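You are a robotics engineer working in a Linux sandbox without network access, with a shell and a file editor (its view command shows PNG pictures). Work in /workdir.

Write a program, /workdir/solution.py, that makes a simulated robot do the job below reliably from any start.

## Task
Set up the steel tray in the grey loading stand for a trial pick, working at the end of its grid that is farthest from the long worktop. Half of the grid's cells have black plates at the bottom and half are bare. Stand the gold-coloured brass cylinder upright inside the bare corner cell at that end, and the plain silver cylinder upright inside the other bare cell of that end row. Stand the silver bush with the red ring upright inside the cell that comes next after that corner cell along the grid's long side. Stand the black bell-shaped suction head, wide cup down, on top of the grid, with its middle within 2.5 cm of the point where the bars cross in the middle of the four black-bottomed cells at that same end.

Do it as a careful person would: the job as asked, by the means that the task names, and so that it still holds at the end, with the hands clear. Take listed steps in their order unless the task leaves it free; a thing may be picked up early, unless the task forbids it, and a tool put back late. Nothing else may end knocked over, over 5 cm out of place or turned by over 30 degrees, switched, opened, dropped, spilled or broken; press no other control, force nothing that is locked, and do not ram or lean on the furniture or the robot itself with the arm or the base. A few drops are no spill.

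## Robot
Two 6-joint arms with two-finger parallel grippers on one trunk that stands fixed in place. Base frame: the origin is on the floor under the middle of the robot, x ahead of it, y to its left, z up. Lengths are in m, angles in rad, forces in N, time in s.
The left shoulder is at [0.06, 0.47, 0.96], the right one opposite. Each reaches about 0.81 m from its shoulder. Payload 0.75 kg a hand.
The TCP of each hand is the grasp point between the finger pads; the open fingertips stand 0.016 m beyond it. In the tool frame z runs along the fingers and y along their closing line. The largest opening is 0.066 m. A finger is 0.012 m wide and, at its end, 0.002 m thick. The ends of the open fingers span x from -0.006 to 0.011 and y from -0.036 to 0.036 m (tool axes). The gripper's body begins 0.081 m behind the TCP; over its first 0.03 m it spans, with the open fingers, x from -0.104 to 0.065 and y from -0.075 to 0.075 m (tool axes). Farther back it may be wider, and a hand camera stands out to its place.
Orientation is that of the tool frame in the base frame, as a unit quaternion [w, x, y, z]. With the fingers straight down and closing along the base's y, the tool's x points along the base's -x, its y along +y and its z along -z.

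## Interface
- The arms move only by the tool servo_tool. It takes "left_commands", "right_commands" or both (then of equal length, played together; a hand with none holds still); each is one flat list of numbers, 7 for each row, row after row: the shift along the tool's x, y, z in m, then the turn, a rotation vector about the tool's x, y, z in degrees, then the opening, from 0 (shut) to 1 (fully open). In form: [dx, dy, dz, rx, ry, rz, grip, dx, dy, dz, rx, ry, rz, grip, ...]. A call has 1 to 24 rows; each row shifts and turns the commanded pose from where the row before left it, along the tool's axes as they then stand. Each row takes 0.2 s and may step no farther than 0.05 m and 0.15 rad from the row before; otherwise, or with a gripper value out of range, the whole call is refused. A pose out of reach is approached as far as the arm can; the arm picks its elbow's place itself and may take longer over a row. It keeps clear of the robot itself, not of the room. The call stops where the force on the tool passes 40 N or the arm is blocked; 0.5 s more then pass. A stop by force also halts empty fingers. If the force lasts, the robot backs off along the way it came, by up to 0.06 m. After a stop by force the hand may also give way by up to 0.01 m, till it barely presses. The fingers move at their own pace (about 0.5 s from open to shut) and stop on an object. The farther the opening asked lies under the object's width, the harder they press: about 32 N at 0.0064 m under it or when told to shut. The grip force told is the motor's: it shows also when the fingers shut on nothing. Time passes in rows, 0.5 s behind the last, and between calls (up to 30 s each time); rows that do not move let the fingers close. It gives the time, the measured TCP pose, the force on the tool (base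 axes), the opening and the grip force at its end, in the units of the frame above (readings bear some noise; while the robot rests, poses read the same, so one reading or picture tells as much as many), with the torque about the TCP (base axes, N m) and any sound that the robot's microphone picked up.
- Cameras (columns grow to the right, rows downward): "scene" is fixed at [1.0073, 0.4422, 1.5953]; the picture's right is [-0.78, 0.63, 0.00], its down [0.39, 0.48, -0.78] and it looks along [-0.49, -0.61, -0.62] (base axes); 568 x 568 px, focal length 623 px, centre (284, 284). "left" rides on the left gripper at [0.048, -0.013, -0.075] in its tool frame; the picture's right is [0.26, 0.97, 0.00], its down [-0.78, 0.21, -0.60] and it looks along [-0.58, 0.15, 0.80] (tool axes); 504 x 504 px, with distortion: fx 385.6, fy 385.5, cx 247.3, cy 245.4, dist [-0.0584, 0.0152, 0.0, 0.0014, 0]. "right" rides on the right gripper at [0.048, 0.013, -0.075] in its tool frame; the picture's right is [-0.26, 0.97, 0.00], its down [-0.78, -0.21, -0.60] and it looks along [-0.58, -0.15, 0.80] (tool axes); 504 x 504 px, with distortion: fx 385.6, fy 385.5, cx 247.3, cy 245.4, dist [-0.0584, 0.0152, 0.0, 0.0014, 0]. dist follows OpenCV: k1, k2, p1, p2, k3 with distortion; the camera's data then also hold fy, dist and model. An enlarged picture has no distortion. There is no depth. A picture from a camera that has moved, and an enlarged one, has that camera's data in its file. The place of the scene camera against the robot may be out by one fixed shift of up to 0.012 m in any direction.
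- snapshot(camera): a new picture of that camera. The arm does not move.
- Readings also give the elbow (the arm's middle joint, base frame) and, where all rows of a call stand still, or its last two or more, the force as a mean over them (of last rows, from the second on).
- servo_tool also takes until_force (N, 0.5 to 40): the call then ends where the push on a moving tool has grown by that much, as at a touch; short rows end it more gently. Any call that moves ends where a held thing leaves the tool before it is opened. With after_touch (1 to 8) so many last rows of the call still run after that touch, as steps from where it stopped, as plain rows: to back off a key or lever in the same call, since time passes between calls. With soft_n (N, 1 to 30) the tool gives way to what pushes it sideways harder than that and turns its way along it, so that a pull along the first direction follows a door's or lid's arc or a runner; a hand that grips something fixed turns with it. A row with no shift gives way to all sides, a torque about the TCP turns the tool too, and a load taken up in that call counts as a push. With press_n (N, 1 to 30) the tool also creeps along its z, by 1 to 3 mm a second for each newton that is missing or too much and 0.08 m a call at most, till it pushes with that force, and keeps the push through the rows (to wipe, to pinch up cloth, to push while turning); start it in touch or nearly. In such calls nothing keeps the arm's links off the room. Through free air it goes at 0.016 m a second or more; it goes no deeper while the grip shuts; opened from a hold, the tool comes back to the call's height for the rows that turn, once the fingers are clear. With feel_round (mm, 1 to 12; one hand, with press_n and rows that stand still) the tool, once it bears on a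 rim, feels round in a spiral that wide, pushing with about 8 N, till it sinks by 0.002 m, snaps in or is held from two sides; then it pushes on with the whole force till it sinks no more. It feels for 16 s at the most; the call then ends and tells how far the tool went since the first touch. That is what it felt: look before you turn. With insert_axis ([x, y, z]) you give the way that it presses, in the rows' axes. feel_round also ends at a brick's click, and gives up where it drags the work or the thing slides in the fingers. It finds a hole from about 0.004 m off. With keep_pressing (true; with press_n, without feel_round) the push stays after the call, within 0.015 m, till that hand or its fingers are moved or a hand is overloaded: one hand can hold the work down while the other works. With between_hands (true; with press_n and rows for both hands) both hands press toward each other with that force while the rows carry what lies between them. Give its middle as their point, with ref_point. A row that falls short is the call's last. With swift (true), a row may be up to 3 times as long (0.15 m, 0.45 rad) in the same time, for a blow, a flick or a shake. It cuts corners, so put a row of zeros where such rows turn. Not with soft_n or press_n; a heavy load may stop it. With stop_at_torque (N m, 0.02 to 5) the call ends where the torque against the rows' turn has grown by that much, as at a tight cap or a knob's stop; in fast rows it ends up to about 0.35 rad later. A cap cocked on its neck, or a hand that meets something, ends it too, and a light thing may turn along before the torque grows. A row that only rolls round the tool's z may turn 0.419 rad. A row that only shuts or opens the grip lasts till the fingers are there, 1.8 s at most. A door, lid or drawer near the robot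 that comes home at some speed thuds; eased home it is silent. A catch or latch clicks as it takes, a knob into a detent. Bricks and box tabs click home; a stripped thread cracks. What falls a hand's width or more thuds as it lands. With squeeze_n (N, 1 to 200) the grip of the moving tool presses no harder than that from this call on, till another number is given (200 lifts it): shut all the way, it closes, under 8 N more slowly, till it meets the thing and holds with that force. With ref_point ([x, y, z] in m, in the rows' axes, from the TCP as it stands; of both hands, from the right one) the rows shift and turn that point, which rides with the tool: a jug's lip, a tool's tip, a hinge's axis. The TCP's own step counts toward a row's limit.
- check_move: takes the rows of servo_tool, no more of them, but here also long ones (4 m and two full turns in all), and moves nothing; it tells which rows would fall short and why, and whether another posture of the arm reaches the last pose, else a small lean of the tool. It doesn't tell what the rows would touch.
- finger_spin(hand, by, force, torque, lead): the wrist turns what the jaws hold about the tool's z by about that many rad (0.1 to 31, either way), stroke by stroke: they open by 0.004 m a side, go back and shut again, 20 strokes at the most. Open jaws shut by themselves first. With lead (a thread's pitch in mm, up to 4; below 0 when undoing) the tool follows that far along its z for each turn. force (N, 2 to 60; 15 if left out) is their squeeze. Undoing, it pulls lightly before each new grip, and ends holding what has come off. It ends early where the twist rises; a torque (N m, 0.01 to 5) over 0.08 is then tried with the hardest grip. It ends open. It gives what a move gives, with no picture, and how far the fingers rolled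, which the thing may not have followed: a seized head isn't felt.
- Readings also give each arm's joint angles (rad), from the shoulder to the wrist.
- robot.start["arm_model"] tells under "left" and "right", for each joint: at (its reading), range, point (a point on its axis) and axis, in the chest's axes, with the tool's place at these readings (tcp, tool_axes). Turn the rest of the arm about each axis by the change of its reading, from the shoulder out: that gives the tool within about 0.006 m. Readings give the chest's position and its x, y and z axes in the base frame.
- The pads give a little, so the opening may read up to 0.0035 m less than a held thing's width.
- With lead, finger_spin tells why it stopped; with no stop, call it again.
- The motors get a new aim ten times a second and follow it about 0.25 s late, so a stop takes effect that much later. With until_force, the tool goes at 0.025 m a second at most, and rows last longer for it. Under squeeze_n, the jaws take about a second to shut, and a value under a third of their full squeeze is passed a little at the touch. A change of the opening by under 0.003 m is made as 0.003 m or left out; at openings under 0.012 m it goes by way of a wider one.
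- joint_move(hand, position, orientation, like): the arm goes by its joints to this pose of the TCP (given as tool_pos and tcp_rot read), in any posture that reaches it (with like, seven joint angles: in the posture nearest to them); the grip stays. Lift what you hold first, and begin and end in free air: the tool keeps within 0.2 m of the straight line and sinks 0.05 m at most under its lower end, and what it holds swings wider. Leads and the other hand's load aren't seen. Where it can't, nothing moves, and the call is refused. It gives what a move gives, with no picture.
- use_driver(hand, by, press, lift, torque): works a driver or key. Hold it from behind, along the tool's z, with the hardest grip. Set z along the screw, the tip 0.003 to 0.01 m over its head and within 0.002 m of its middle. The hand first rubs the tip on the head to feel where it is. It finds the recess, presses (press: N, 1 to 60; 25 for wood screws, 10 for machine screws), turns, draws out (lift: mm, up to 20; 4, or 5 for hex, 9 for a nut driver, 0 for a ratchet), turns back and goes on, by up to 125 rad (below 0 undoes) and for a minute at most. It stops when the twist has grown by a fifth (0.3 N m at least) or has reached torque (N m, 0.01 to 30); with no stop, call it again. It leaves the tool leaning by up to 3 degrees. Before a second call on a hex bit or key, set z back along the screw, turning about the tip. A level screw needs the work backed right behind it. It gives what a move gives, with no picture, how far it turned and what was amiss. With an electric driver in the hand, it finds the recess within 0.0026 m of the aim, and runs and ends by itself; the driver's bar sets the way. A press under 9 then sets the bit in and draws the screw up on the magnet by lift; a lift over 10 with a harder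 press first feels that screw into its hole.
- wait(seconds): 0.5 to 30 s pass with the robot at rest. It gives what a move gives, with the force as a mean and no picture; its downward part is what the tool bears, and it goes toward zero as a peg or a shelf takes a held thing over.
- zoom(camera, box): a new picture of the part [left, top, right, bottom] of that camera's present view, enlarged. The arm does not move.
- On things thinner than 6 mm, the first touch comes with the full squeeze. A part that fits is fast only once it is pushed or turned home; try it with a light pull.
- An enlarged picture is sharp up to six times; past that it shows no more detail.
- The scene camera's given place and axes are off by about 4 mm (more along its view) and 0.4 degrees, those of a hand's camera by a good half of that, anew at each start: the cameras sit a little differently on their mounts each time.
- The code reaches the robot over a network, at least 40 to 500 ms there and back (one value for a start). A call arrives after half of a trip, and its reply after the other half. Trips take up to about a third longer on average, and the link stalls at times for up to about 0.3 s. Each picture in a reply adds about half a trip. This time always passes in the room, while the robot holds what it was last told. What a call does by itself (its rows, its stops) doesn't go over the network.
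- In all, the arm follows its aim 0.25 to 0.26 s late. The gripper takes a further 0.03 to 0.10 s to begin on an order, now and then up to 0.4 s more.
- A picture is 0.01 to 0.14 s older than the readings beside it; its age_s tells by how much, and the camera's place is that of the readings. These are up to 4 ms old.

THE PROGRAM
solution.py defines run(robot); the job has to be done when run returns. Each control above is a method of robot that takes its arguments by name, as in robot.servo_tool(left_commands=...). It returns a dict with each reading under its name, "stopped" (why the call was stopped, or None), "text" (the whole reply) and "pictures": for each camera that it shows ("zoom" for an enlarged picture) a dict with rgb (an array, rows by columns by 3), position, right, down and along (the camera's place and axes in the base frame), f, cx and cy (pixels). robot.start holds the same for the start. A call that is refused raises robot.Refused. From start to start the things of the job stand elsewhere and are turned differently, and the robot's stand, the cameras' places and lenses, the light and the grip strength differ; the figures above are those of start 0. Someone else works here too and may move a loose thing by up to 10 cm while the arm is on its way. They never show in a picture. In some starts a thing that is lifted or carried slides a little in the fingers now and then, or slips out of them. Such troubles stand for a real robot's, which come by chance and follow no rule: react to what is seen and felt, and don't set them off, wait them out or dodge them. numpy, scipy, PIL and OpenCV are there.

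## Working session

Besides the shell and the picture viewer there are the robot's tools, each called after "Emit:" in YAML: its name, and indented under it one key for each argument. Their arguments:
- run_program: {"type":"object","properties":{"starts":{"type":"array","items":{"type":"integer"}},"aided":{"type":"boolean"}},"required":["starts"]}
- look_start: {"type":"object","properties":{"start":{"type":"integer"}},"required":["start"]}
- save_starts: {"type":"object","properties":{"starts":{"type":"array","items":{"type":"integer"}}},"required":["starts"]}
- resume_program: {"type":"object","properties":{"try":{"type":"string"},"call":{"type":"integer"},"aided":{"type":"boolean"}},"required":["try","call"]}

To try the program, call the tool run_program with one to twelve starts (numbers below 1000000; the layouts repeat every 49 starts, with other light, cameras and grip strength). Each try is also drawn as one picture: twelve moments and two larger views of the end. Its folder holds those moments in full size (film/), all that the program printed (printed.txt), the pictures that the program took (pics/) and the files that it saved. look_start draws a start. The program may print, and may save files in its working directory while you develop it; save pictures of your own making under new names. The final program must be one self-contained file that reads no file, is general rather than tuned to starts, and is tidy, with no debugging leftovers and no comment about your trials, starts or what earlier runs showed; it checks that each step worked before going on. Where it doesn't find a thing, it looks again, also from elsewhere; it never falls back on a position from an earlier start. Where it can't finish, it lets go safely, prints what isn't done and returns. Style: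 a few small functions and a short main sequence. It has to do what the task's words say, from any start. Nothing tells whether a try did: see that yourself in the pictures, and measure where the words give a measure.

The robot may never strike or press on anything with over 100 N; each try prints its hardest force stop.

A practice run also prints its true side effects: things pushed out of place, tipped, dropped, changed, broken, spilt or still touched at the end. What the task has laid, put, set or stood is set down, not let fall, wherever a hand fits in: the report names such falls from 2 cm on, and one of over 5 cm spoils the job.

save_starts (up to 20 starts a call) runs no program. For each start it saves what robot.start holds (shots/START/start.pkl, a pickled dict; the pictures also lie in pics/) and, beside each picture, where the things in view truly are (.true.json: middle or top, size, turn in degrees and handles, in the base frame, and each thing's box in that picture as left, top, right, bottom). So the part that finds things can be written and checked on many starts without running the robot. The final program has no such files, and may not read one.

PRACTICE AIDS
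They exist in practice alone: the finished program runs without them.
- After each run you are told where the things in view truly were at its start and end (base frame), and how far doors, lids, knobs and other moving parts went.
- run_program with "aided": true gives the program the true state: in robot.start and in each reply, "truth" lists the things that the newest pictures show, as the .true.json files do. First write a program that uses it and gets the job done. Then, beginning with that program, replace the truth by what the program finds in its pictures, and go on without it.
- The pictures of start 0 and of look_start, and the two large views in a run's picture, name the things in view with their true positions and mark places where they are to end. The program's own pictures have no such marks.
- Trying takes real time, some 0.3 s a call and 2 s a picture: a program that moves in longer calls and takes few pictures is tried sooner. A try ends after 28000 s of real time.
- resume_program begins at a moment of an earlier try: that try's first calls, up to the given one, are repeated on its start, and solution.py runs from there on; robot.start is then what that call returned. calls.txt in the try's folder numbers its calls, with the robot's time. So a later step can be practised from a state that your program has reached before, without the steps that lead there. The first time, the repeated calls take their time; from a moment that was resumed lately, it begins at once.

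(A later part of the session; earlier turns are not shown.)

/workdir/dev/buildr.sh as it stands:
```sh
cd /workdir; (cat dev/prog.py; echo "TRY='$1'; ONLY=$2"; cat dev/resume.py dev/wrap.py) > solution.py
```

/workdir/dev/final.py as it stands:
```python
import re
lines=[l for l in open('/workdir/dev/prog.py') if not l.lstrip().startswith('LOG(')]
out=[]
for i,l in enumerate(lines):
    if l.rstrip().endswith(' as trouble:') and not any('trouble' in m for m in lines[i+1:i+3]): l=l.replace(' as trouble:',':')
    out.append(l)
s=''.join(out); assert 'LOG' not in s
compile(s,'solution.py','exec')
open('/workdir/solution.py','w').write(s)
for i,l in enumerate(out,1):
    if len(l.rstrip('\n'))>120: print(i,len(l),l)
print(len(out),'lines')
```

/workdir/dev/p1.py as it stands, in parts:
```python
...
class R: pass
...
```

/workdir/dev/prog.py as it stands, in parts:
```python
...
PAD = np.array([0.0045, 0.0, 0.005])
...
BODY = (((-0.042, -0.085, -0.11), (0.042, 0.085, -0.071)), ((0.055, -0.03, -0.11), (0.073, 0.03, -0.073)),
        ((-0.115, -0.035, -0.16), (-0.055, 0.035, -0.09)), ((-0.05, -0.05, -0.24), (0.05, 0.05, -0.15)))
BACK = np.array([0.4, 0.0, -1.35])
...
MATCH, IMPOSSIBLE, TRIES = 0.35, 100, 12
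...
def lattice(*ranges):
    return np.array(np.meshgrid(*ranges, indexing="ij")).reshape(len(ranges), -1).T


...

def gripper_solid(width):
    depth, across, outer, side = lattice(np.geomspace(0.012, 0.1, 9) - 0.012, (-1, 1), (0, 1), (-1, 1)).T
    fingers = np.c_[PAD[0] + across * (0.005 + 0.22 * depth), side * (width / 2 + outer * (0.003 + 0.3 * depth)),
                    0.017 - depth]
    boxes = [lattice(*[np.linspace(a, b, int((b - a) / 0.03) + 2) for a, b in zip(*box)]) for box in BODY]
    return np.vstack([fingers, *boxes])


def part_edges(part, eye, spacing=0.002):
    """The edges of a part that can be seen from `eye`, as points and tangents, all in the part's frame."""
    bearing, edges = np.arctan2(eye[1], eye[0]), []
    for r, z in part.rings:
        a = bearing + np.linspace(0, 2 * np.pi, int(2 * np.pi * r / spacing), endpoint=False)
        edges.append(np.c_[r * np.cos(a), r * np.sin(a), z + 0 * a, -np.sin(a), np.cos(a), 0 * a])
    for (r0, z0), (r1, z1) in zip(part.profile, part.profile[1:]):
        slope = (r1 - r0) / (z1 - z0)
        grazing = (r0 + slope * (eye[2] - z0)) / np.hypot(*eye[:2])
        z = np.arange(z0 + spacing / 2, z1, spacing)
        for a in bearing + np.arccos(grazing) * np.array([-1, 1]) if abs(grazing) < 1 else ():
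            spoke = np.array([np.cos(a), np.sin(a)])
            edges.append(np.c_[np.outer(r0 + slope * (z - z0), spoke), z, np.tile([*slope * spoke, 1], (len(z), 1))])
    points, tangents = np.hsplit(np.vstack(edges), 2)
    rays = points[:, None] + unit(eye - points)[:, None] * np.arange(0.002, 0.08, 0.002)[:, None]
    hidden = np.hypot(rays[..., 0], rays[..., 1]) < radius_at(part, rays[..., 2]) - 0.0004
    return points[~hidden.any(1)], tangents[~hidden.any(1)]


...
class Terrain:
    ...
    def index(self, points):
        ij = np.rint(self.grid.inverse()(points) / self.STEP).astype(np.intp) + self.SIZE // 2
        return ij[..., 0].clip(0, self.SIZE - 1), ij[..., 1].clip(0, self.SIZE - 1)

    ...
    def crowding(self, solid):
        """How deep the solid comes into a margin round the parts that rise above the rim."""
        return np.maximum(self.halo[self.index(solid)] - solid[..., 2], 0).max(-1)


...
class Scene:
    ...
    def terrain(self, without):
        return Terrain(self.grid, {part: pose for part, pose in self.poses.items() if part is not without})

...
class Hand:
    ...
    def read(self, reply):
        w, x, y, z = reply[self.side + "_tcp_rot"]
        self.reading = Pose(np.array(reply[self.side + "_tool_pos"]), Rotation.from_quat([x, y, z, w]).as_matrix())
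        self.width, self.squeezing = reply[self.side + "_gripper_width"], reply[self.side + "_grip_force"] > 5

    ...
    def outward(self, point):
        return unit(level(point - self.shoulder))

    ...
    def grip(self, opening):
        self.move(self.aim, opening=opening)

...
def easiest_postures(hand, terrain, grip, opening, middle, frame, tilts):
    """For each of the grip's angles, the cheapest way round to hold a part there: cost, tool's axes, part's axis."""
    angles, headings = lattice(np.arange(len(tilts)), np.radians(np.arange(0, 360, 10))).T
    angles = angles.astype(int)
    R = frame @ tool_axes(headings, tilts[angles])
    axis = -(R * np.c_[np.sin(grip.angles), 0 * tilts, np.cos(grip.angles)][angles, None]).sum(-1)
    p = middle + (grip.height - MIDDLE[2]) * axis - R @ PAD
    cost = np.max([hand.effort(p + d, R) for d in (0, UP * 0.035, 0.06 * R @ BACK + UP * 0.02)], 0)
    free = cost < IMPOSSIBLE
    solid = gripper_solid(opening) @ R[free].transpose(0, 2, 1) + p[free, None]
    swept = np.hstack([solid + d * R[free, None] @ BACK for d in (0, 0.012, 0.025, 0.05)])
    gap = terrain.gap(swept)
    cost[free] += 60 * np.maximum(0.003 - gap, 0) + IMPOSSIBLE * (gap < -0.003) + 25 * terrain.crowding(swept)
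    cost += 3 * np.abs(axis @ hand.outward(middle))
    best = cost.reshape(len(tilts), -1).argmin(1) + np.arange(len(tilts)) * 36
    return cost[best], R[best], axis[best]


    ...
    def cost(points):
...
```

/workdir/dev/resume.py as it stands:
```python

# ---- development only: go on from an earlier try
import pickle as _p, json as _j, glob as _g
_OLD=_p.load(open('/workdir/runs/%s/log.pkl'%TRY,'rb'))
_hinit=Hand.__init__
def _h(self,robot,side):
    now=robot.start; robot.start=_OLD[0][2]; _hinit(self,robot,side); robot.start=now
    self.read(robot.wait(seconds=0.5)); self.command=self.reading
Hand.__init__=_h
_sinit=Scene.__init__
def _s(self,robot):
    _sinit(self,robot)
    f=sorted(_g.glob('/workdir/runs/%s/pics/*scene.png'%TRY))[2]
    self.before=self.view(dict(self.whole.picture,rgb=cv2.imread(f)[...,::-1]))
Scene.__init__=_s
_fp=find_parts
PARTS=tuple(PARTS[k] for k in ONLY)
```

```bash
cd /workdir; sh dev/buildr.sh 036_start146 "[1]"; tail -3 solution.py
```

```text
    except Exception: _TXT.append(_tb.format_exc()); raise
    finally:
        _pk.dump(_LOG,open('log.pkl','wb')); open('log.txt','w').write('\n'.join(_TXT)+'\n')
```

Emit:
resume_program:
  try: "035_start146"
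  call: 103
  aided: true

```text
start 146: the program ran to its end; ended at 448 s after 168 calls; force stops 0; side effects: none; picture: runs/037_start146/film.png
truly, at the start (base frame, m): red-ringed short bush middle [0.51, -0.296, 0.889], turned -22.0 degrees; second outer open grid cell top [0.599, -0.098, 0.795], turned 90.0 degrees; aluminium blank middle [0.66, -0.271, 0.89], turned 149.0 degrees; first inner open grid cell top [0.532, -0.033, 0.795], turned 90.0 degrees; brass blank middle [0.405, -0.29, 0.89], turned 139.0 degrees; first outer open grid cell top [0.532, -0.098, 0.795], turned 90.0 degrees; suction head middle [0.473, 0.262, 0.89], turned 10.0 degrees; steel cell grid middle [0.698, -0.002, 0.817], turned 90.0 degrees; vent button middle [0.473, 0.262, 0.922], slid to -0.0 (shut 0.0, open 0.003); black nest plate middle [0.599, 0.063, 0.8], turned 90.0 degrees
truly, at the end (base frame, m): red-ringed short bush middle [0.51, -0.296, 0.889], turned -22.0 degrees; second outer open grid cell top [0.599, -0.1, 0.795], turned 90.0 degrees; aluminium blank middle [0.537, -0.036, 0.825], turned -168.0 degrees; first inner open grid cell top [0.532, -0.035, 0.795], turned 90.0 degrees; brass blank middle [0.536, -0.099, 0.825], turned 142.0 degrees; first outer open grid cell top [0.533, -0.101, 0.795], turned 90.0 degrees; suction head middle [0.473, 0.262, 0.89], turned 10.0 degrees; steel cell grid middle [0.697, -0.004, 0.817], turned 91.0 degrees; vent button middle [0.473, 0.262, 0.922], slid to -0.0 (shut 0.0, open 0.003)
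truly, parts that move: vent button slides from 0 (shut) to 3 (open) mm: -0 at the start, -0 to -0 on the way, -0 at the end; sliding carrier plate slides from 0 (shut) to 240 (open) mm: 0 at the start, 0 to 0.2 on the way, 0.2 at the end
```

```bash
cd /workdir; grep -v -E "recognise" runs/037_start146/log.txt | cut -c1-200 | head -90
```

```text
 150.8 #7 scene grid [ 0.695 -0.007  0.842] 0.6175
 150.8 #13 change [ 0.41  -0.287  0.89 ] 0.8274
 150.8 #14 change [ 0.525 -0.107  0.825] 0.7953
 150.8 #15 change [ 0.56  -0.087  0.87 ] 0.7791
 150.8 #16 change [ 0.515 -0.042  0.825] 0.7089
 150.8 #17 change [ 0.545 -0.007  0.87 ] 0.6404
 150.8 #18 change [ 0.675 -0.252  0.89 ] 0.6366
 150.8 #19 change [ 0.645 -0.292  0.89 ] 0.5942
 150.8 #20 change [ 0.37  -0.317  0.89 ] 0.5461
 213.5 #24 fingers [-2.5 -0.2  4.7] 0.5742
 213.5 #24 grid [-3.  -6.6  0.2] [-1.9 -2.1  0.2] 0.597 626
 217.9 #27 grid [0.2 0.1 0.5] [-0.1  0.2 -0.1] 0.5835 644
 217.9 #27 plan 1.176 0.05 40 pick [ 0.63  0.12 -0.77] [-0.76 -0.12 -0.64] to [ 0.529 -0.04   0.795] [-0. -0.  1.] [ 0.49  0.41 -0.77]
 229.0 #30 sight silver cylinder [2.5 0.1 6.7] [-0.3 -4.3 -0.1] 0.6593
 231.5 #32 sight silver cylinder [-0.4  0.1 -1. ] [ 0.1 -0.1  0. ] 0.7188
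 234.7 #34 miss [-0.9 -1.   0.4]
 240.3 #34    truth aluminium [0.524, -0.025, 0.825] 0
 240.3 #34    truth steel cel [0.697, -0.003, 0.817] 0
 240.3 #35 TROUBLE the fingers did not close on it
 243.8 #39 touch [ 0.526 -0.026  0.854] 0.0041
 244.7 #40 touch [ 0.527 -0.025  0.854] 0.008
 260.9 #50 grid [-0.7  4.3 -0.5] [0.2 0.  0.5] 0.5648 647
 260.9 #50 plan 1.047 0.05 34 pick [ 0.53  0.22 -0.82] [-0.78 -0.27 -0.57] to [ 0.529 -0.04   0.795] [0. 0. 1.] [ 0.43  0.36 -0.83]
 269.3 #53 sight silver cylinder [-0.5 -1.   4.4] [-0.8 -2.6 -0.1] 0.7241
 271.5 #55 sight silver cylinder [-0.5 -0.  -0.5] [-0.1 -0.  -0. ] 0.7883
 274.8 #57 miss [ 0.  -0.3 -0.2]
 280.4 #58 TROUBLE the fingers did not close on it
 283.9 #62 touch [ 0.524 -0.023  0.854] 0.0043
 284.7 #63 touch [ 0.525 -0.022  0.854] 0.0085
 337.5 #92 grid [-0.6  0.9 -0.3] [ 0.1 -0.1  0.2] 0.5719 648
 337.5 #92 plan 1.052 0.05 34 pick [ 0.52  0.21 -0.82] [-0.78 -0.27 -0.57] to [ 0.529 -0.04   0.795] [0. 0. 1.] [ 0.43  0.36 -0.83]
 346.8 #95 sight silver cylinder [-0.5 -1.1  4.1] [-0.5 -2.8 -0.1] 0.7359
 349.2 #97 sight silver cylinder [-0.7  0.1 -0.5] [-0.1 -0.  -0. ] 0.792
 352.3 #99 miss [-0.4 -1.2 -0.5]
 358.0 #100 TROUBLE the fingers did not close on it
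 361.4 #104 touch [ 0.526 -0.022  0.854] 0.0048
 364.4 #105    truth aluminium [0.527, -0.032, 0.825] 1
 377.6 #114 grid [0.3 1.5 0.3] [0.1 0.  0.1] 0.5771 651
 377.6 #114 plan 1.301 0.055 30 pick [ 0.37  0.34 -0.86] [-0.67 -0.54 -0.51] to [ 0.529 -0.04   0.795] [ 0. -0.  1.] [ 0.38  0.32 -0.87]
 388.1 #117 sight silver cylinder [-3.6 -0.   1. ] [-0.9  0.7  0. ] 0.7233
 390.3 #119 sight silver cylinder [-1.  -1.4  0.8] [-0.6 -0.   0. ] 0.7624
 393.6 #121 miss [-0.4 -1.2  0.2]
 395.1 #123 sight silver cylinder [-0.3 -1.   0.1] [-0.3  0.   0. ] 0.7147
 395.1 #123 held [ 1.8 -0.4 -1. ] 0.034
 395.1 #125 grid [ 1.7 -1.   2.3] [0.1 0.2 0.5] 0.5425 395
 395.1 #126 inhand [ 0.3  0.4 -0.9] [ 0.2  0.  -0. ] 0.7445
 395.1 #126 grid [-0.  0. -0.] [-0.  0.  0.] 0.5515 408
 395.1 #126 lean [ 0.4 -1.5  0. ]
 395.1 #126 drawn [-3.2  5.6  0.6]
 401.8 #127 centre [-3.9  5.2  1.2]
 402.8 #127    truth aluminium [0.53, -0.037, 0.825] 0
 402.8 #128 centre [-2.   1.   1.2]
 403.9 #128    truth aluminium [0.533, -0.043, 0.825] 1
 403.9 #129 centre [ 0.7 -5.1  1.3]
 404.9 #129    truth aluminium [0.535, -0.042, 0.833] 1
 404.9 #130 centre [ 3.6 -4.7  9.5]
 406.0 #130    truth aluminium [0.533, -0.037, 0.839] 1
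 406.0 #131 centre [ 0.8  0.3 15. ]
 407.1 #132 centre [-0.3 -0.4 14.9]
 408.1 #132    truth aluminium [0.532, -0.037, 0.842] 1
 408.1 #133 centre [-0.1  0.1 18.2]
 409.2 #133    truth aluminium [0.532, -0.037, 0.846] 1
 409.2 #134 centre [ 0.1  0.3 22.3]
 410.3 #135 centre [-0.7 -0.4 22.9]
 411.3 #135    truth aluminium [0.531, -0.038, 0.851] 2
 411.3 #136 centre [-0.6 -0.2 26.9]
 412.2 #136    truth aluminium [0.533, -0.036, 0.856] 1
 412.2 #137 centre [ 1.2  1.4 32.8]
 413.1 #137    truth aluminium [0.532, -0.036, 0.854] 1
 413.1 #138 centre [ 0.9  1.  30.1]
 413.1 #139 inhand [-0.8 -0.1  0.9] [-0.7  0.9  0. ] 0.7228
 413.1 #139 grid [-0.5  0.  -0.6] [-0.2 -0.2  0.1] 0.4855 420
 413.1 #139 lean [ 0.6 -2.   0. ]
 413.1 #139 drawn [ 2.   1.9 28.4]
 415.5 #139    truth aluminium [0.535, -0.034, 0.851] 2
 416.7 #140    truth aluminium [0.532, -0.036, 0.866] 2
 417.5 #141    truth aluminium [0.533, -0.036, 0.869] 2
 417.5 #143 sight silver cylinder [ 1.4  0.3 -2.3] [ 1.4 -1.  -0. ] 0.6943
 419.8 #143    truth aluminium [0.537, -0.033, 0.872] 4
 420.8 #144    truth aluminium [0.537, -0.033, 0.886] 4
 421.7 #145    truth aluminium [0.537, -0.033, 0.891] 4
 422.7 #146    truth aluminium [0.535, -0.036, 0.9] 11
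 422.7 #147 carry [1.7 2.8 7.1] [ 0.528 -0.039  0.924] -0.03069
 424.0 #147    truth aluminium [0.529, -0.04, 0.915] 2
 424.0 #148 carry [-0.9 -1.9 24.7] [ 0.53  -0.036  0.923] -0.006004
 424.0 #149 inhand [ 0.5  0.8 -0.3] [ 0.2 -0.1 -0. ] 0.7395
 424.0 #149 grid [-3.2 -0.1  1.3] [ 0.3  0.1 -0.6] 0.5715 411
 424.0 #149 lean [ 1.5 -0.2 -0. ]
 426.6 #149    truth aluminium [0.531, -0.038, 0.901] 2
 426.6 #150 down [-2.9 -0.4 77.1] 0.077 -0.006304
```

```bash
cd /workdir; python - <<'E'
s=open('dev/prog.py').read()
old=s[s.index('def gripper_solid(width):'):s.index('def part_edges(')]
new='''def finger_solid(*widths):
    depth, across, outer, side, width = lattice(np.geomspace(0.012, 0.1, 9) - 0.012, (-1, 1), (0, 1), (-1, 1), widths).T
    return np.c_[PAD[0] + across * (0.005 + 0.22 * depth), side * (width / 2 + outer * (0.003 + 0.3 * depth)),
                 0.017 - depth]


def gripper_solid(width):
    boxes = [lattice(*[np.linspace(a, b, int((b - a) / 0.03) + 2) for a, b in zip(*box)]) for box in BODY]
    return np.vstack([finger_solid(width), *boxes])


'''
s=s.replace(old,new)
old='''    solid = gripper_solid(opening) @ R[free].transpose(0, 2, 1) + p[free, None]
    swept = np.hstack([solid + d * R[free, None] @ BACK for d in (0, 0.012, 0.025, 0.05)])
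    gap = terrain.gap(swept)
    cost[free] += 60 * np.maximum(0.003 - gap, 0) + IMPOSSIBLE * (gap < -0.003) + 25 * terrain.crowding(swept)
    cost += 3 * np.abs(axis @ hand.outward(middle))
'''
new='''    solid, closing = (points @ R[free].transpose(0, 2, 1) + p[free, None]
                      for points in (gripper_solid(opening), finger_solid(*np.linspace(grip.width, opening, 4))))
    swept = np.hstack([solid + d * R[free, None] @ BACK for d in (0, 0.012, 0.025, 0.05)])
    gap = terrain.gap(swept)
    cost[free] += 60 * np.maximum(0.003 - gap, 0) + IMPOSSIBLE * (gap < -0.003) + 25 * terrain.crowding(swept)
    cost[free] += 200 * np.clip(-terrain.gap(closing), 0, 0.015)
    cost += 3 * np.abs(axis @ hand.outward(middle))
'''
assert old in s
s=s.replace(old,new)
open('dev/prog.py','w').write(s)
E
cat dev/p1.py | head -70; ls runs/035_start156/pics | grep png | tr '\n' ' ' | sed 's/.png//g'
```

```text
from common import *
import prog, time, sys
from prog import *
prog.LOG=lambda *a:None
TN=['brass blank','aluminium blank','red-ringed short bush','suction head']
class R: pass
def setup(i):
    s=load(i); T=truth(i); r=R(); r.start=s
    hands={k:Hand(r,k) for k in('left','right')}
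    sc=Scene.__new__(Scene); sc.grid=upright(np.array(T['steel cell grid']['centre'])+[0.0005,0.002,0.023])
    sc.poses={p:upright(np.array(T[n]['centre'])*[1,1,0]+UP*RIM_Z) for p,n in zip(PARTS,TN)}
    sc.stand=Terrain(sc.grid,{}); sc.misses=defaultdict(list)
    return hands,sc
def desc(h,R,p):
    z=R[:,2]; o=h.outward(p); return 't%d y%d'%(np.degrees(np.arccos(-z[2])),np.degrees(np.arctan2(np.cross(o,z)[2],o@z)))
if __name__=='__main__':
  for i in range(int(sys.argv[1]),49,2):
    hands,sc=setup(i); out='%2d'%i; t0=time.time()
    for p in PARTS:
        h=hands[p.side]
        try:
            pl=plan_move(h,h,sc,p)
            out+=' | %s r%.2f g%d c%.1f %s > %s'%('' if np.linalg.norm(pl.target.p-sc.goal(p).p)<.01 else 'RIM',h.distance(pl.start.p),np.degrees(pl.angle),pl.cost,desc(h,pl.pick_axes,pl.start.p).split()[1],desc(h,pl.place_axes,pl.target.p).split()[1])+('' if pl.grip.cost==0 else ' tight')
        except Trouble as e: out+=' | NONE'
        sc.poses[p]=sc.goal(p)
    print(out,round(time.time()-t0,1))
000_left 000_right 000_scene 003_scene 004_zoom 005_scene 006_scene 007_zoom 008_zoom 009_zoom 011_zoom 015_right 019_right 021_right 025_right 026_scene 027_zoom 028_zoom 029_zoom 033_right 049_right 070_scene 071_zoom 072_zoom 073_zoom 074_zoom 078_right 080_right 087_scene 088_zoom 089_zoom 090_zoom 091_zoom 092_zoom 094_zoom 098_right 100_right 105_right 106_scene 107_zoom 108_zoom 109_zoom 110_zoom 111_zoom 113_zoom 116_right 127_right 147_scene 148_zoom 149_zoom 150_zoom 151_zoom 155_right 157_right 160_right 161_scene 162_zoom 165_right 173_right 190_scene 191_zoom 192_zoom 193_zoom 194_zoom 197_left 201_left 203_left 206_left 207_scene 210_left 218_scene 219_zoom 220_zoom 221_zoom 222_zoom 225_left 227_left 232_left 233_scene 236_left 248_scene 249_zoom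 250_zoom 251_zoom 252_zoom 253_zoom 254_zoom 255_zoom 256_zoom 257_zoom 258_zoom 260_zoom 261_zoom 263_zoom 264_zoom 266_zoom 270_left 274_left 276_left 279_left 280_scene 283_left 291_left 304_scene 305_zoom 306_zoom 307_zoom 308_zoom 311_left 315_left 317_left 320_left 321_scene 324_left 333_left 348_scene 349_zoom 350_zoom 351_zoom 352_zoom 
```

View /workdir/runs/035_start156/film.png

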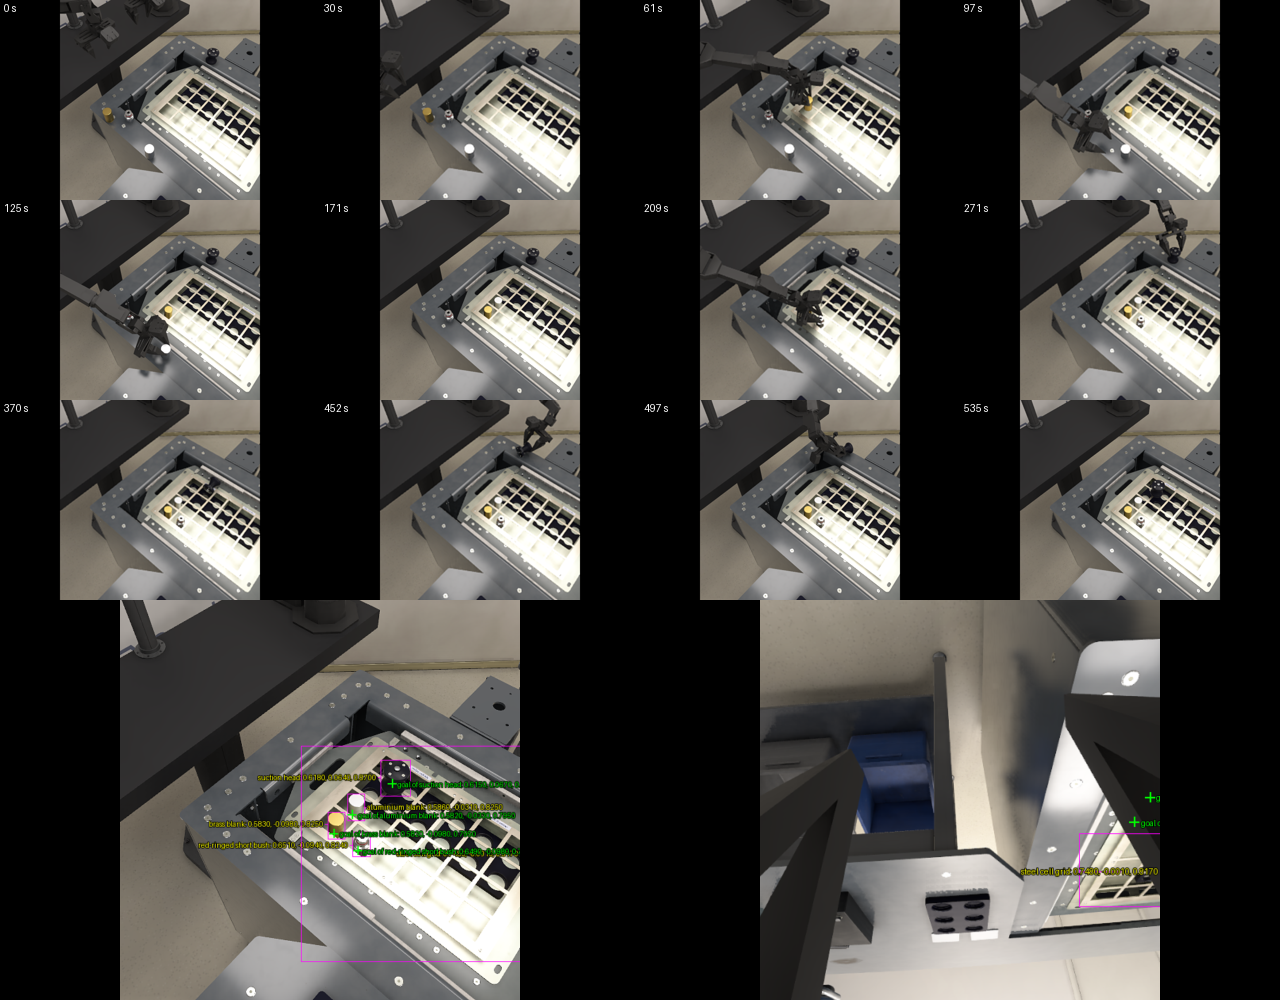

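```bash
cd /workdir/dev; (python p1.py 0 > /tmp/new0.txt & python p1.py 1 > /tmp/new1.txt; wait); cp prog.py /tmp/prog_new.py; cp prog_v6.py prog.py; (python p1.py 0 > /tmp/old0.txt & python p1.py 1 > /tmp/old1.txt; wait); cp /tmp/prog_new.py prog.py; for k in 0 1; do diff <(sed 's/ [0-9.]*$//' /tmp/old$k.txt) <(sed 's/ [0-9.]*$//' /tmp/new$k.txt); done; tail -2 /tmp/old0.txt /tmp/new0.txt; cd ..; sh dev/buildr.sh 036_start146 "[1]"
```

```text
tail: option used in invalid context -- 2
```

Emit:
resume_program:
  try: "035_start146"
  call: 103
  aided: true

```text
start 146: the program ran to its end; ended at 342 s after 115 calls; force stops 0; side effects: none; picture: runs/038_start146/film.png
truly, at the start (base frame, m): red-ringed short bush middle [0.51, -0.296, 0.889], turned -22.0 degrees; second outer open grid cell top [0.599, -0.098, 0.795], turned 90.0 degrees; aluminium blank middle [0.66, -0.271, 0.89], turned 149.0 degrees; first inner open grid cell top [0.532, -0.033, 0.795], turned 90.0 degrees; brass blank middle [0.405, -0.29, 0.89], turned 139.0 degrees; first outer open grid cell top [0.532, -0.098, 0.795], turned 90.0 degrees; suction head middle [0.473, 0.262, 0.89], turned 10.0 degrees; steel cell grid middle [0.698, -0.002, 0.817], turned 90.0 degrees; vent button middle [0.473, 0.262, 0.922], slid to -0.0 (shut 0.0, open 0.003); black nest plate middle [0.599, 0.063, 0.8], turned 90.0 degrees
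truly, at the end (base frame, m): red-ringed short bush middle [0.51, -0.296, 0.889], turned -22.0 degrees; second outer open grid cell top [0.599, -0.098, 0.795], turned 90.0 degrees; aluminium blank middle [0.536, -0.031, 0.825], turned 157.0 degrees; first inner open grid cell top [0.532, -0.033, 0.795], turned 90.0 degrees; brass blank middle [0.535, -0.097, 0.825], turned 142.0 degrees; first outer open grid cell top [0.532, -0.098, 0.795], turned 90.0 degrees; suction head middle [0.473, 0.262, 0.89], turned 10.0 degrees; steel cell grid middle [0.698, -0.001, 0.817], turned 90.0 degrees; vent button middle [0.473, 0.262, 0.922], slid to -0.0 (shut 0.0, open 0.003)
truly, parts that move: vent button slides from 0 (shut) to 3 (open) mm: -0 at the start, -0 to -0 on the way, -0 at the end; sliding carrier plate slides from 0 (shut) to 240 (open) mm: 0 at the start, 0 to 0 on the way, 0 at the end
```

```bash
cd /workdir; wc -l /tmp/old0.txt /tmp/new0.txt /tmp/new1.txt; tail -n 2 /tmp/old0.txt; tail -n 2 /tmp/new0.txt; diff dev/prog.py dev/prog_v6.py | wc -l; grep -E "plan|TROUBLE|held|drawn|touch|STOP" runs/038_start146/log.txt | cut -c1-200 | head -30; cat runs/038_start146/printed.txt
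```

```text
  25 /tmp/old0.txt
  25 /tmp/new0.txt
  24 /tmp/new1.txt
  74 total
46 |  r0.36 g22 c0.6 y1 > y1 |  r0.64 g32 c0.9 y2 > y-2 |  r0.38 g32 c0.9 y0 > y-4 |  r0.44 g32 c0.8 y0 > y-1 2.6
48 |  r0.39 g22 c0.5 y2 > y1 |  r0.63 g29 c0.8 y1 > y-2 |  r0.48 g32 c0.8 y-1 > y-4 |  r0.46 g32 c0.8 y-3 > y-1 3.3
46 |  r0.36 g22 c0.6 y1 > y1 |  r0.64 g32 c0.9 y2 > y-2 |  r0.38 g32 c0.9 y0 > y-4 |  r0.44 g32 c0.8 y0 > y-1 3.1
48 |  r0.39 g22 c0.5 y2 > y1 |  r0.63 g29 c0.8 y1 > y-2 |  r0.48 g32 c0.8 y-1 > y-4 |  r0.46 g32 c0.8 y-3 > y-1 2.9
22
 218.9 #27 plan 1.403 0.055 34 pick [ 0.36  0.45 -0.82] [-0.53 -0.62 -0.57] to [ 0.529 -0.04   0.795] [0. 0. 1.] [ 0.43  0.36 -0.83]
 237.7 #36 held [-1.8 -1.4  3.5] 0.034
 237.7 #39 drawn [-3.3 13.1  0.5]
 257.2 #50 STOP stopped in row 1 (right hand): the held thing left the tool; the commanded pose is now the measured one
 257.2 #51 TROUBLE stopped in row 1 (right hand): the held thing left the tool; the commanded pose is now the measured one
 272.9 #62 plan 1.081 0.055 32 pick [ 0.33  0.42 -0.85] [-0.55 -0.64 -0.53] to [ 0.529 -0.04   0.795] [0. 0. 1.] [ 0.41  0.34 -0.85]
 289.4 #71 held [-0.  -1.   0.2] 0.034
 289.4 #74 drawn [0.  6.4 0.4]
 307.5 #87 drawn [-0.7 -0.6 30.3]
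 328.9 #105 touch [ 0.532 -0.037  0.857] 0.009482
 329.8 #106 touch [ 0.533 -0.036  0.856] 0.01278
 330.6 #107 touch [ 0.534 -0.035  0.856] 0.01668
```

```bash
cd /workdir; grep -v recognise runs/038_start146/log.txt | awk '$1>=229 && $1<=308' | cut -c1-160
```

```text
 230.2 #30 sight silver cylinder [-5.9 -0.3  0.4] [-0.2 -0.1 -0. ] 0.7449
 232.8 #32 sight silver cylinder [ 0.9 -0.5 -0.2] [-0.2 -0.  -0. ] 0.744
 236.6 #34 miss [ 0.8 -1.1 -0.2]
 237.7 #36 sight silver cylinder [ 2.9  2.7 -1.3] [-1.1 -0.  -0. ] 0.6662
 237.7 #36 held [-1.8 -1.4  3.5] 0.034
 237.7 #38 grid [ 1.4 -0.5  2.6] [ 0.9 -0.2  0.7] 0.542 324
 237.7 #39 inhand [ 0.4  0.9 -1. ] [ 0.1 -0.1  0. ] 0.6554
 237.7 #39 grid [ 0.  -0.  -0.1] [ 0.1 -0.  -0.1] 0.5626 330
 237.7 #39 lean [ 0.1  0.5 -0. ]
 237.7 #39 drawn [-3.3 13.1  0.5]
 245.4 #39    truth aluminium [0.525, -0.029, 0.825] 0
 245.4 #40 centre [-3.5  6.6  0.6]
 246.4 #40    truth aluminium [0.528, -0.036, 0.825] 0
 246.4 #41 centre [-0.6 -0.5  0.6]
 247.6 #41    truth aluminium [0.528, -0.038, 0.825] 0
 247.6 #42 centre [-1.2 -3.3  0.7]
 248.7 #42    truth aluminium [0.528, -0.04, 0.828] 1
 248.7 #43 centre [-1.4 -4.9  3.4]
 249.8 #43    truth aluminium [0.531, -0.036, 0.838] 0
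 249.8 #44 centre [ 2.4 -1.3 13.5]
 250.8 #44    truth aluminium [0.529, -0.035, 0.838] 1
 250.8 #45 centre [ 0.1 -0.4 13.9]
 251.9 #46 centre [-1.4 -0.9 13.5]
 252.9 #46    truth aluminium [0.529, -0.034, 0.844] 1
 252.9 #47 centre [ 0.3  0.5 19.7]
 254.0 #47    truth aluminium [0.529, -0.034, 0.847] 1
 254.0 #48 centre [ 0.5  0.8 22.3]
 255.1 #49 centre [-0.7 -0.4 21.9]
 256.1 #49    truth aluminium [0.529, -0.031, 0.825] 2
 256.1 #50 centre [-0.1  0.5 26.2]
 257.2 #50    truth aluminium [0.529, -0.029, 0.825] 0
 257.2 #50 STOP stopped in row 1 (right hand): the held thing left the tool; the commanded pose is now the measured one
 257.2 #51 SHORT []
 257.2 #51 TROUBLE stopped in row 1 (right hand): the held thing left the tool; the commanded pose is now the measured one
 272.9 #62 grid [-1.1  0.5 -2.5] [-0.8  0.2 -0.5] 0.5868 613
 272.9 #62 plan 1.081 0.055 32 pick [ 0.33  0.42 -0.85] [-0.55 -0.64 -0.53] to [ 0.529 -0.04   0.795] [0. 0. 1.] [ 0.41  0.34 -0.85]
 282.2 #65 sight silver cylinder [-4.5  0.4  0.3] [0.6 1.5 0. ] 0.7421
 284.5 #67 sight silver cylinder [ 0.1 -0.5 -0. ] [-0.6 -0.1  0. ] 0.6334
 287.8 #69 miss [ 0.3 -1.3 -0.1]
 289.4 #71 sight silver cylinder [ 1.1  0.7 -0.4] [-0.3 -1.2 -0. ] 0.695
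 289.4 #71 held [-0.  -1.   0.2] 0.034
 289.4 #73 grid [ 0.7 -0.2  2.5] [ 1.  -0.3  0.4] 0.5293 353
 289.4 #74 inhand [-0.1  0.4  0.1] [0.  0.6 0. ] 0.6763
 289.4 #74 grid [ 0.  -0.   0.4] [-0.2  0.1  0.3] 0.5696 361
 289.4 #74 lean [-0.4 -0.1  0. ]
 289.4 #74 drawn [0.  6.4 0.4]
 296.1 #75 centre [-1.3  6.   0.8]
 297.2 #75    truth aluminium [0.527, -0.036, 0.825] 0
 297.2 #76 centre [-2.5 -1.3  0.7]
 298.4 #76    truth aluminium [0.529, -0.041, 0.826] 1
 298.4 #77 centre [-0.5 -6.1  2.1]
 299.5 #77    truth aluminium [0.533, -0.036, 0.838] 0
 299.5 #78 centre [ 3.4 -1.6 13.4]
 300.6 #78    truth aluminium [0.53, -0.034, 0.837] 0
 300.6 #79 centre [ 0.4  0.6 13.3]
 301.6 #79    truth aluminium [0.528, -0.035, 0.837] 1
 301.6 #80 centre [-1.1 -0.5 12.2]
 302.8 #80    truth aluminium [0.526, -0.037, 0.836] 2
 302.8 #81 centre [-3.1 -2.1 11.3]
 303.8 #81    truth aluminium [0.53, -0.033, 0.847] 1
 303.8 #82 centre [ 0.3  1.2 22.7]
 304.9 #82    truth aluminium [0.529, -0.033, 0.849] 1
 304.9 #83 centre [-0.2  1.  24.5]
 305.8 #84 centre [-0.5  0.4 24.8]
 306.6 #85 centre [-0.6 -0.6 25.8]
 307.5 #85    truth aluminium [0.53, -0.034, 0.855] 2
 307.5 #86 centre [ 0.3  0.4 30.3]
 307.5 #87 inhand [ 1.4  0.7 -2.2] [ 0.3 -0.3 -0. ] 0.6987
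 307.5 #87 grid [-0.3  0.3 -0.6] [-0.4 -0.3 -0.1] 0.5265 369
 307.5 #87 lean [ 1.1 -1.9  0. ]
 307.5 #87 drawn [-0.7 -0.6 30.3]
```

```bash
cd /workdir; cp dev/prog.py dev/prog_v7.py; python dev/final.py; cp solution.py dev/final_v7.py; grep -c -E "LOG|truth|pickle" solution.py; awk 'length>120' solution.py | wc -l
```

```text
1084 lines
0
0
```

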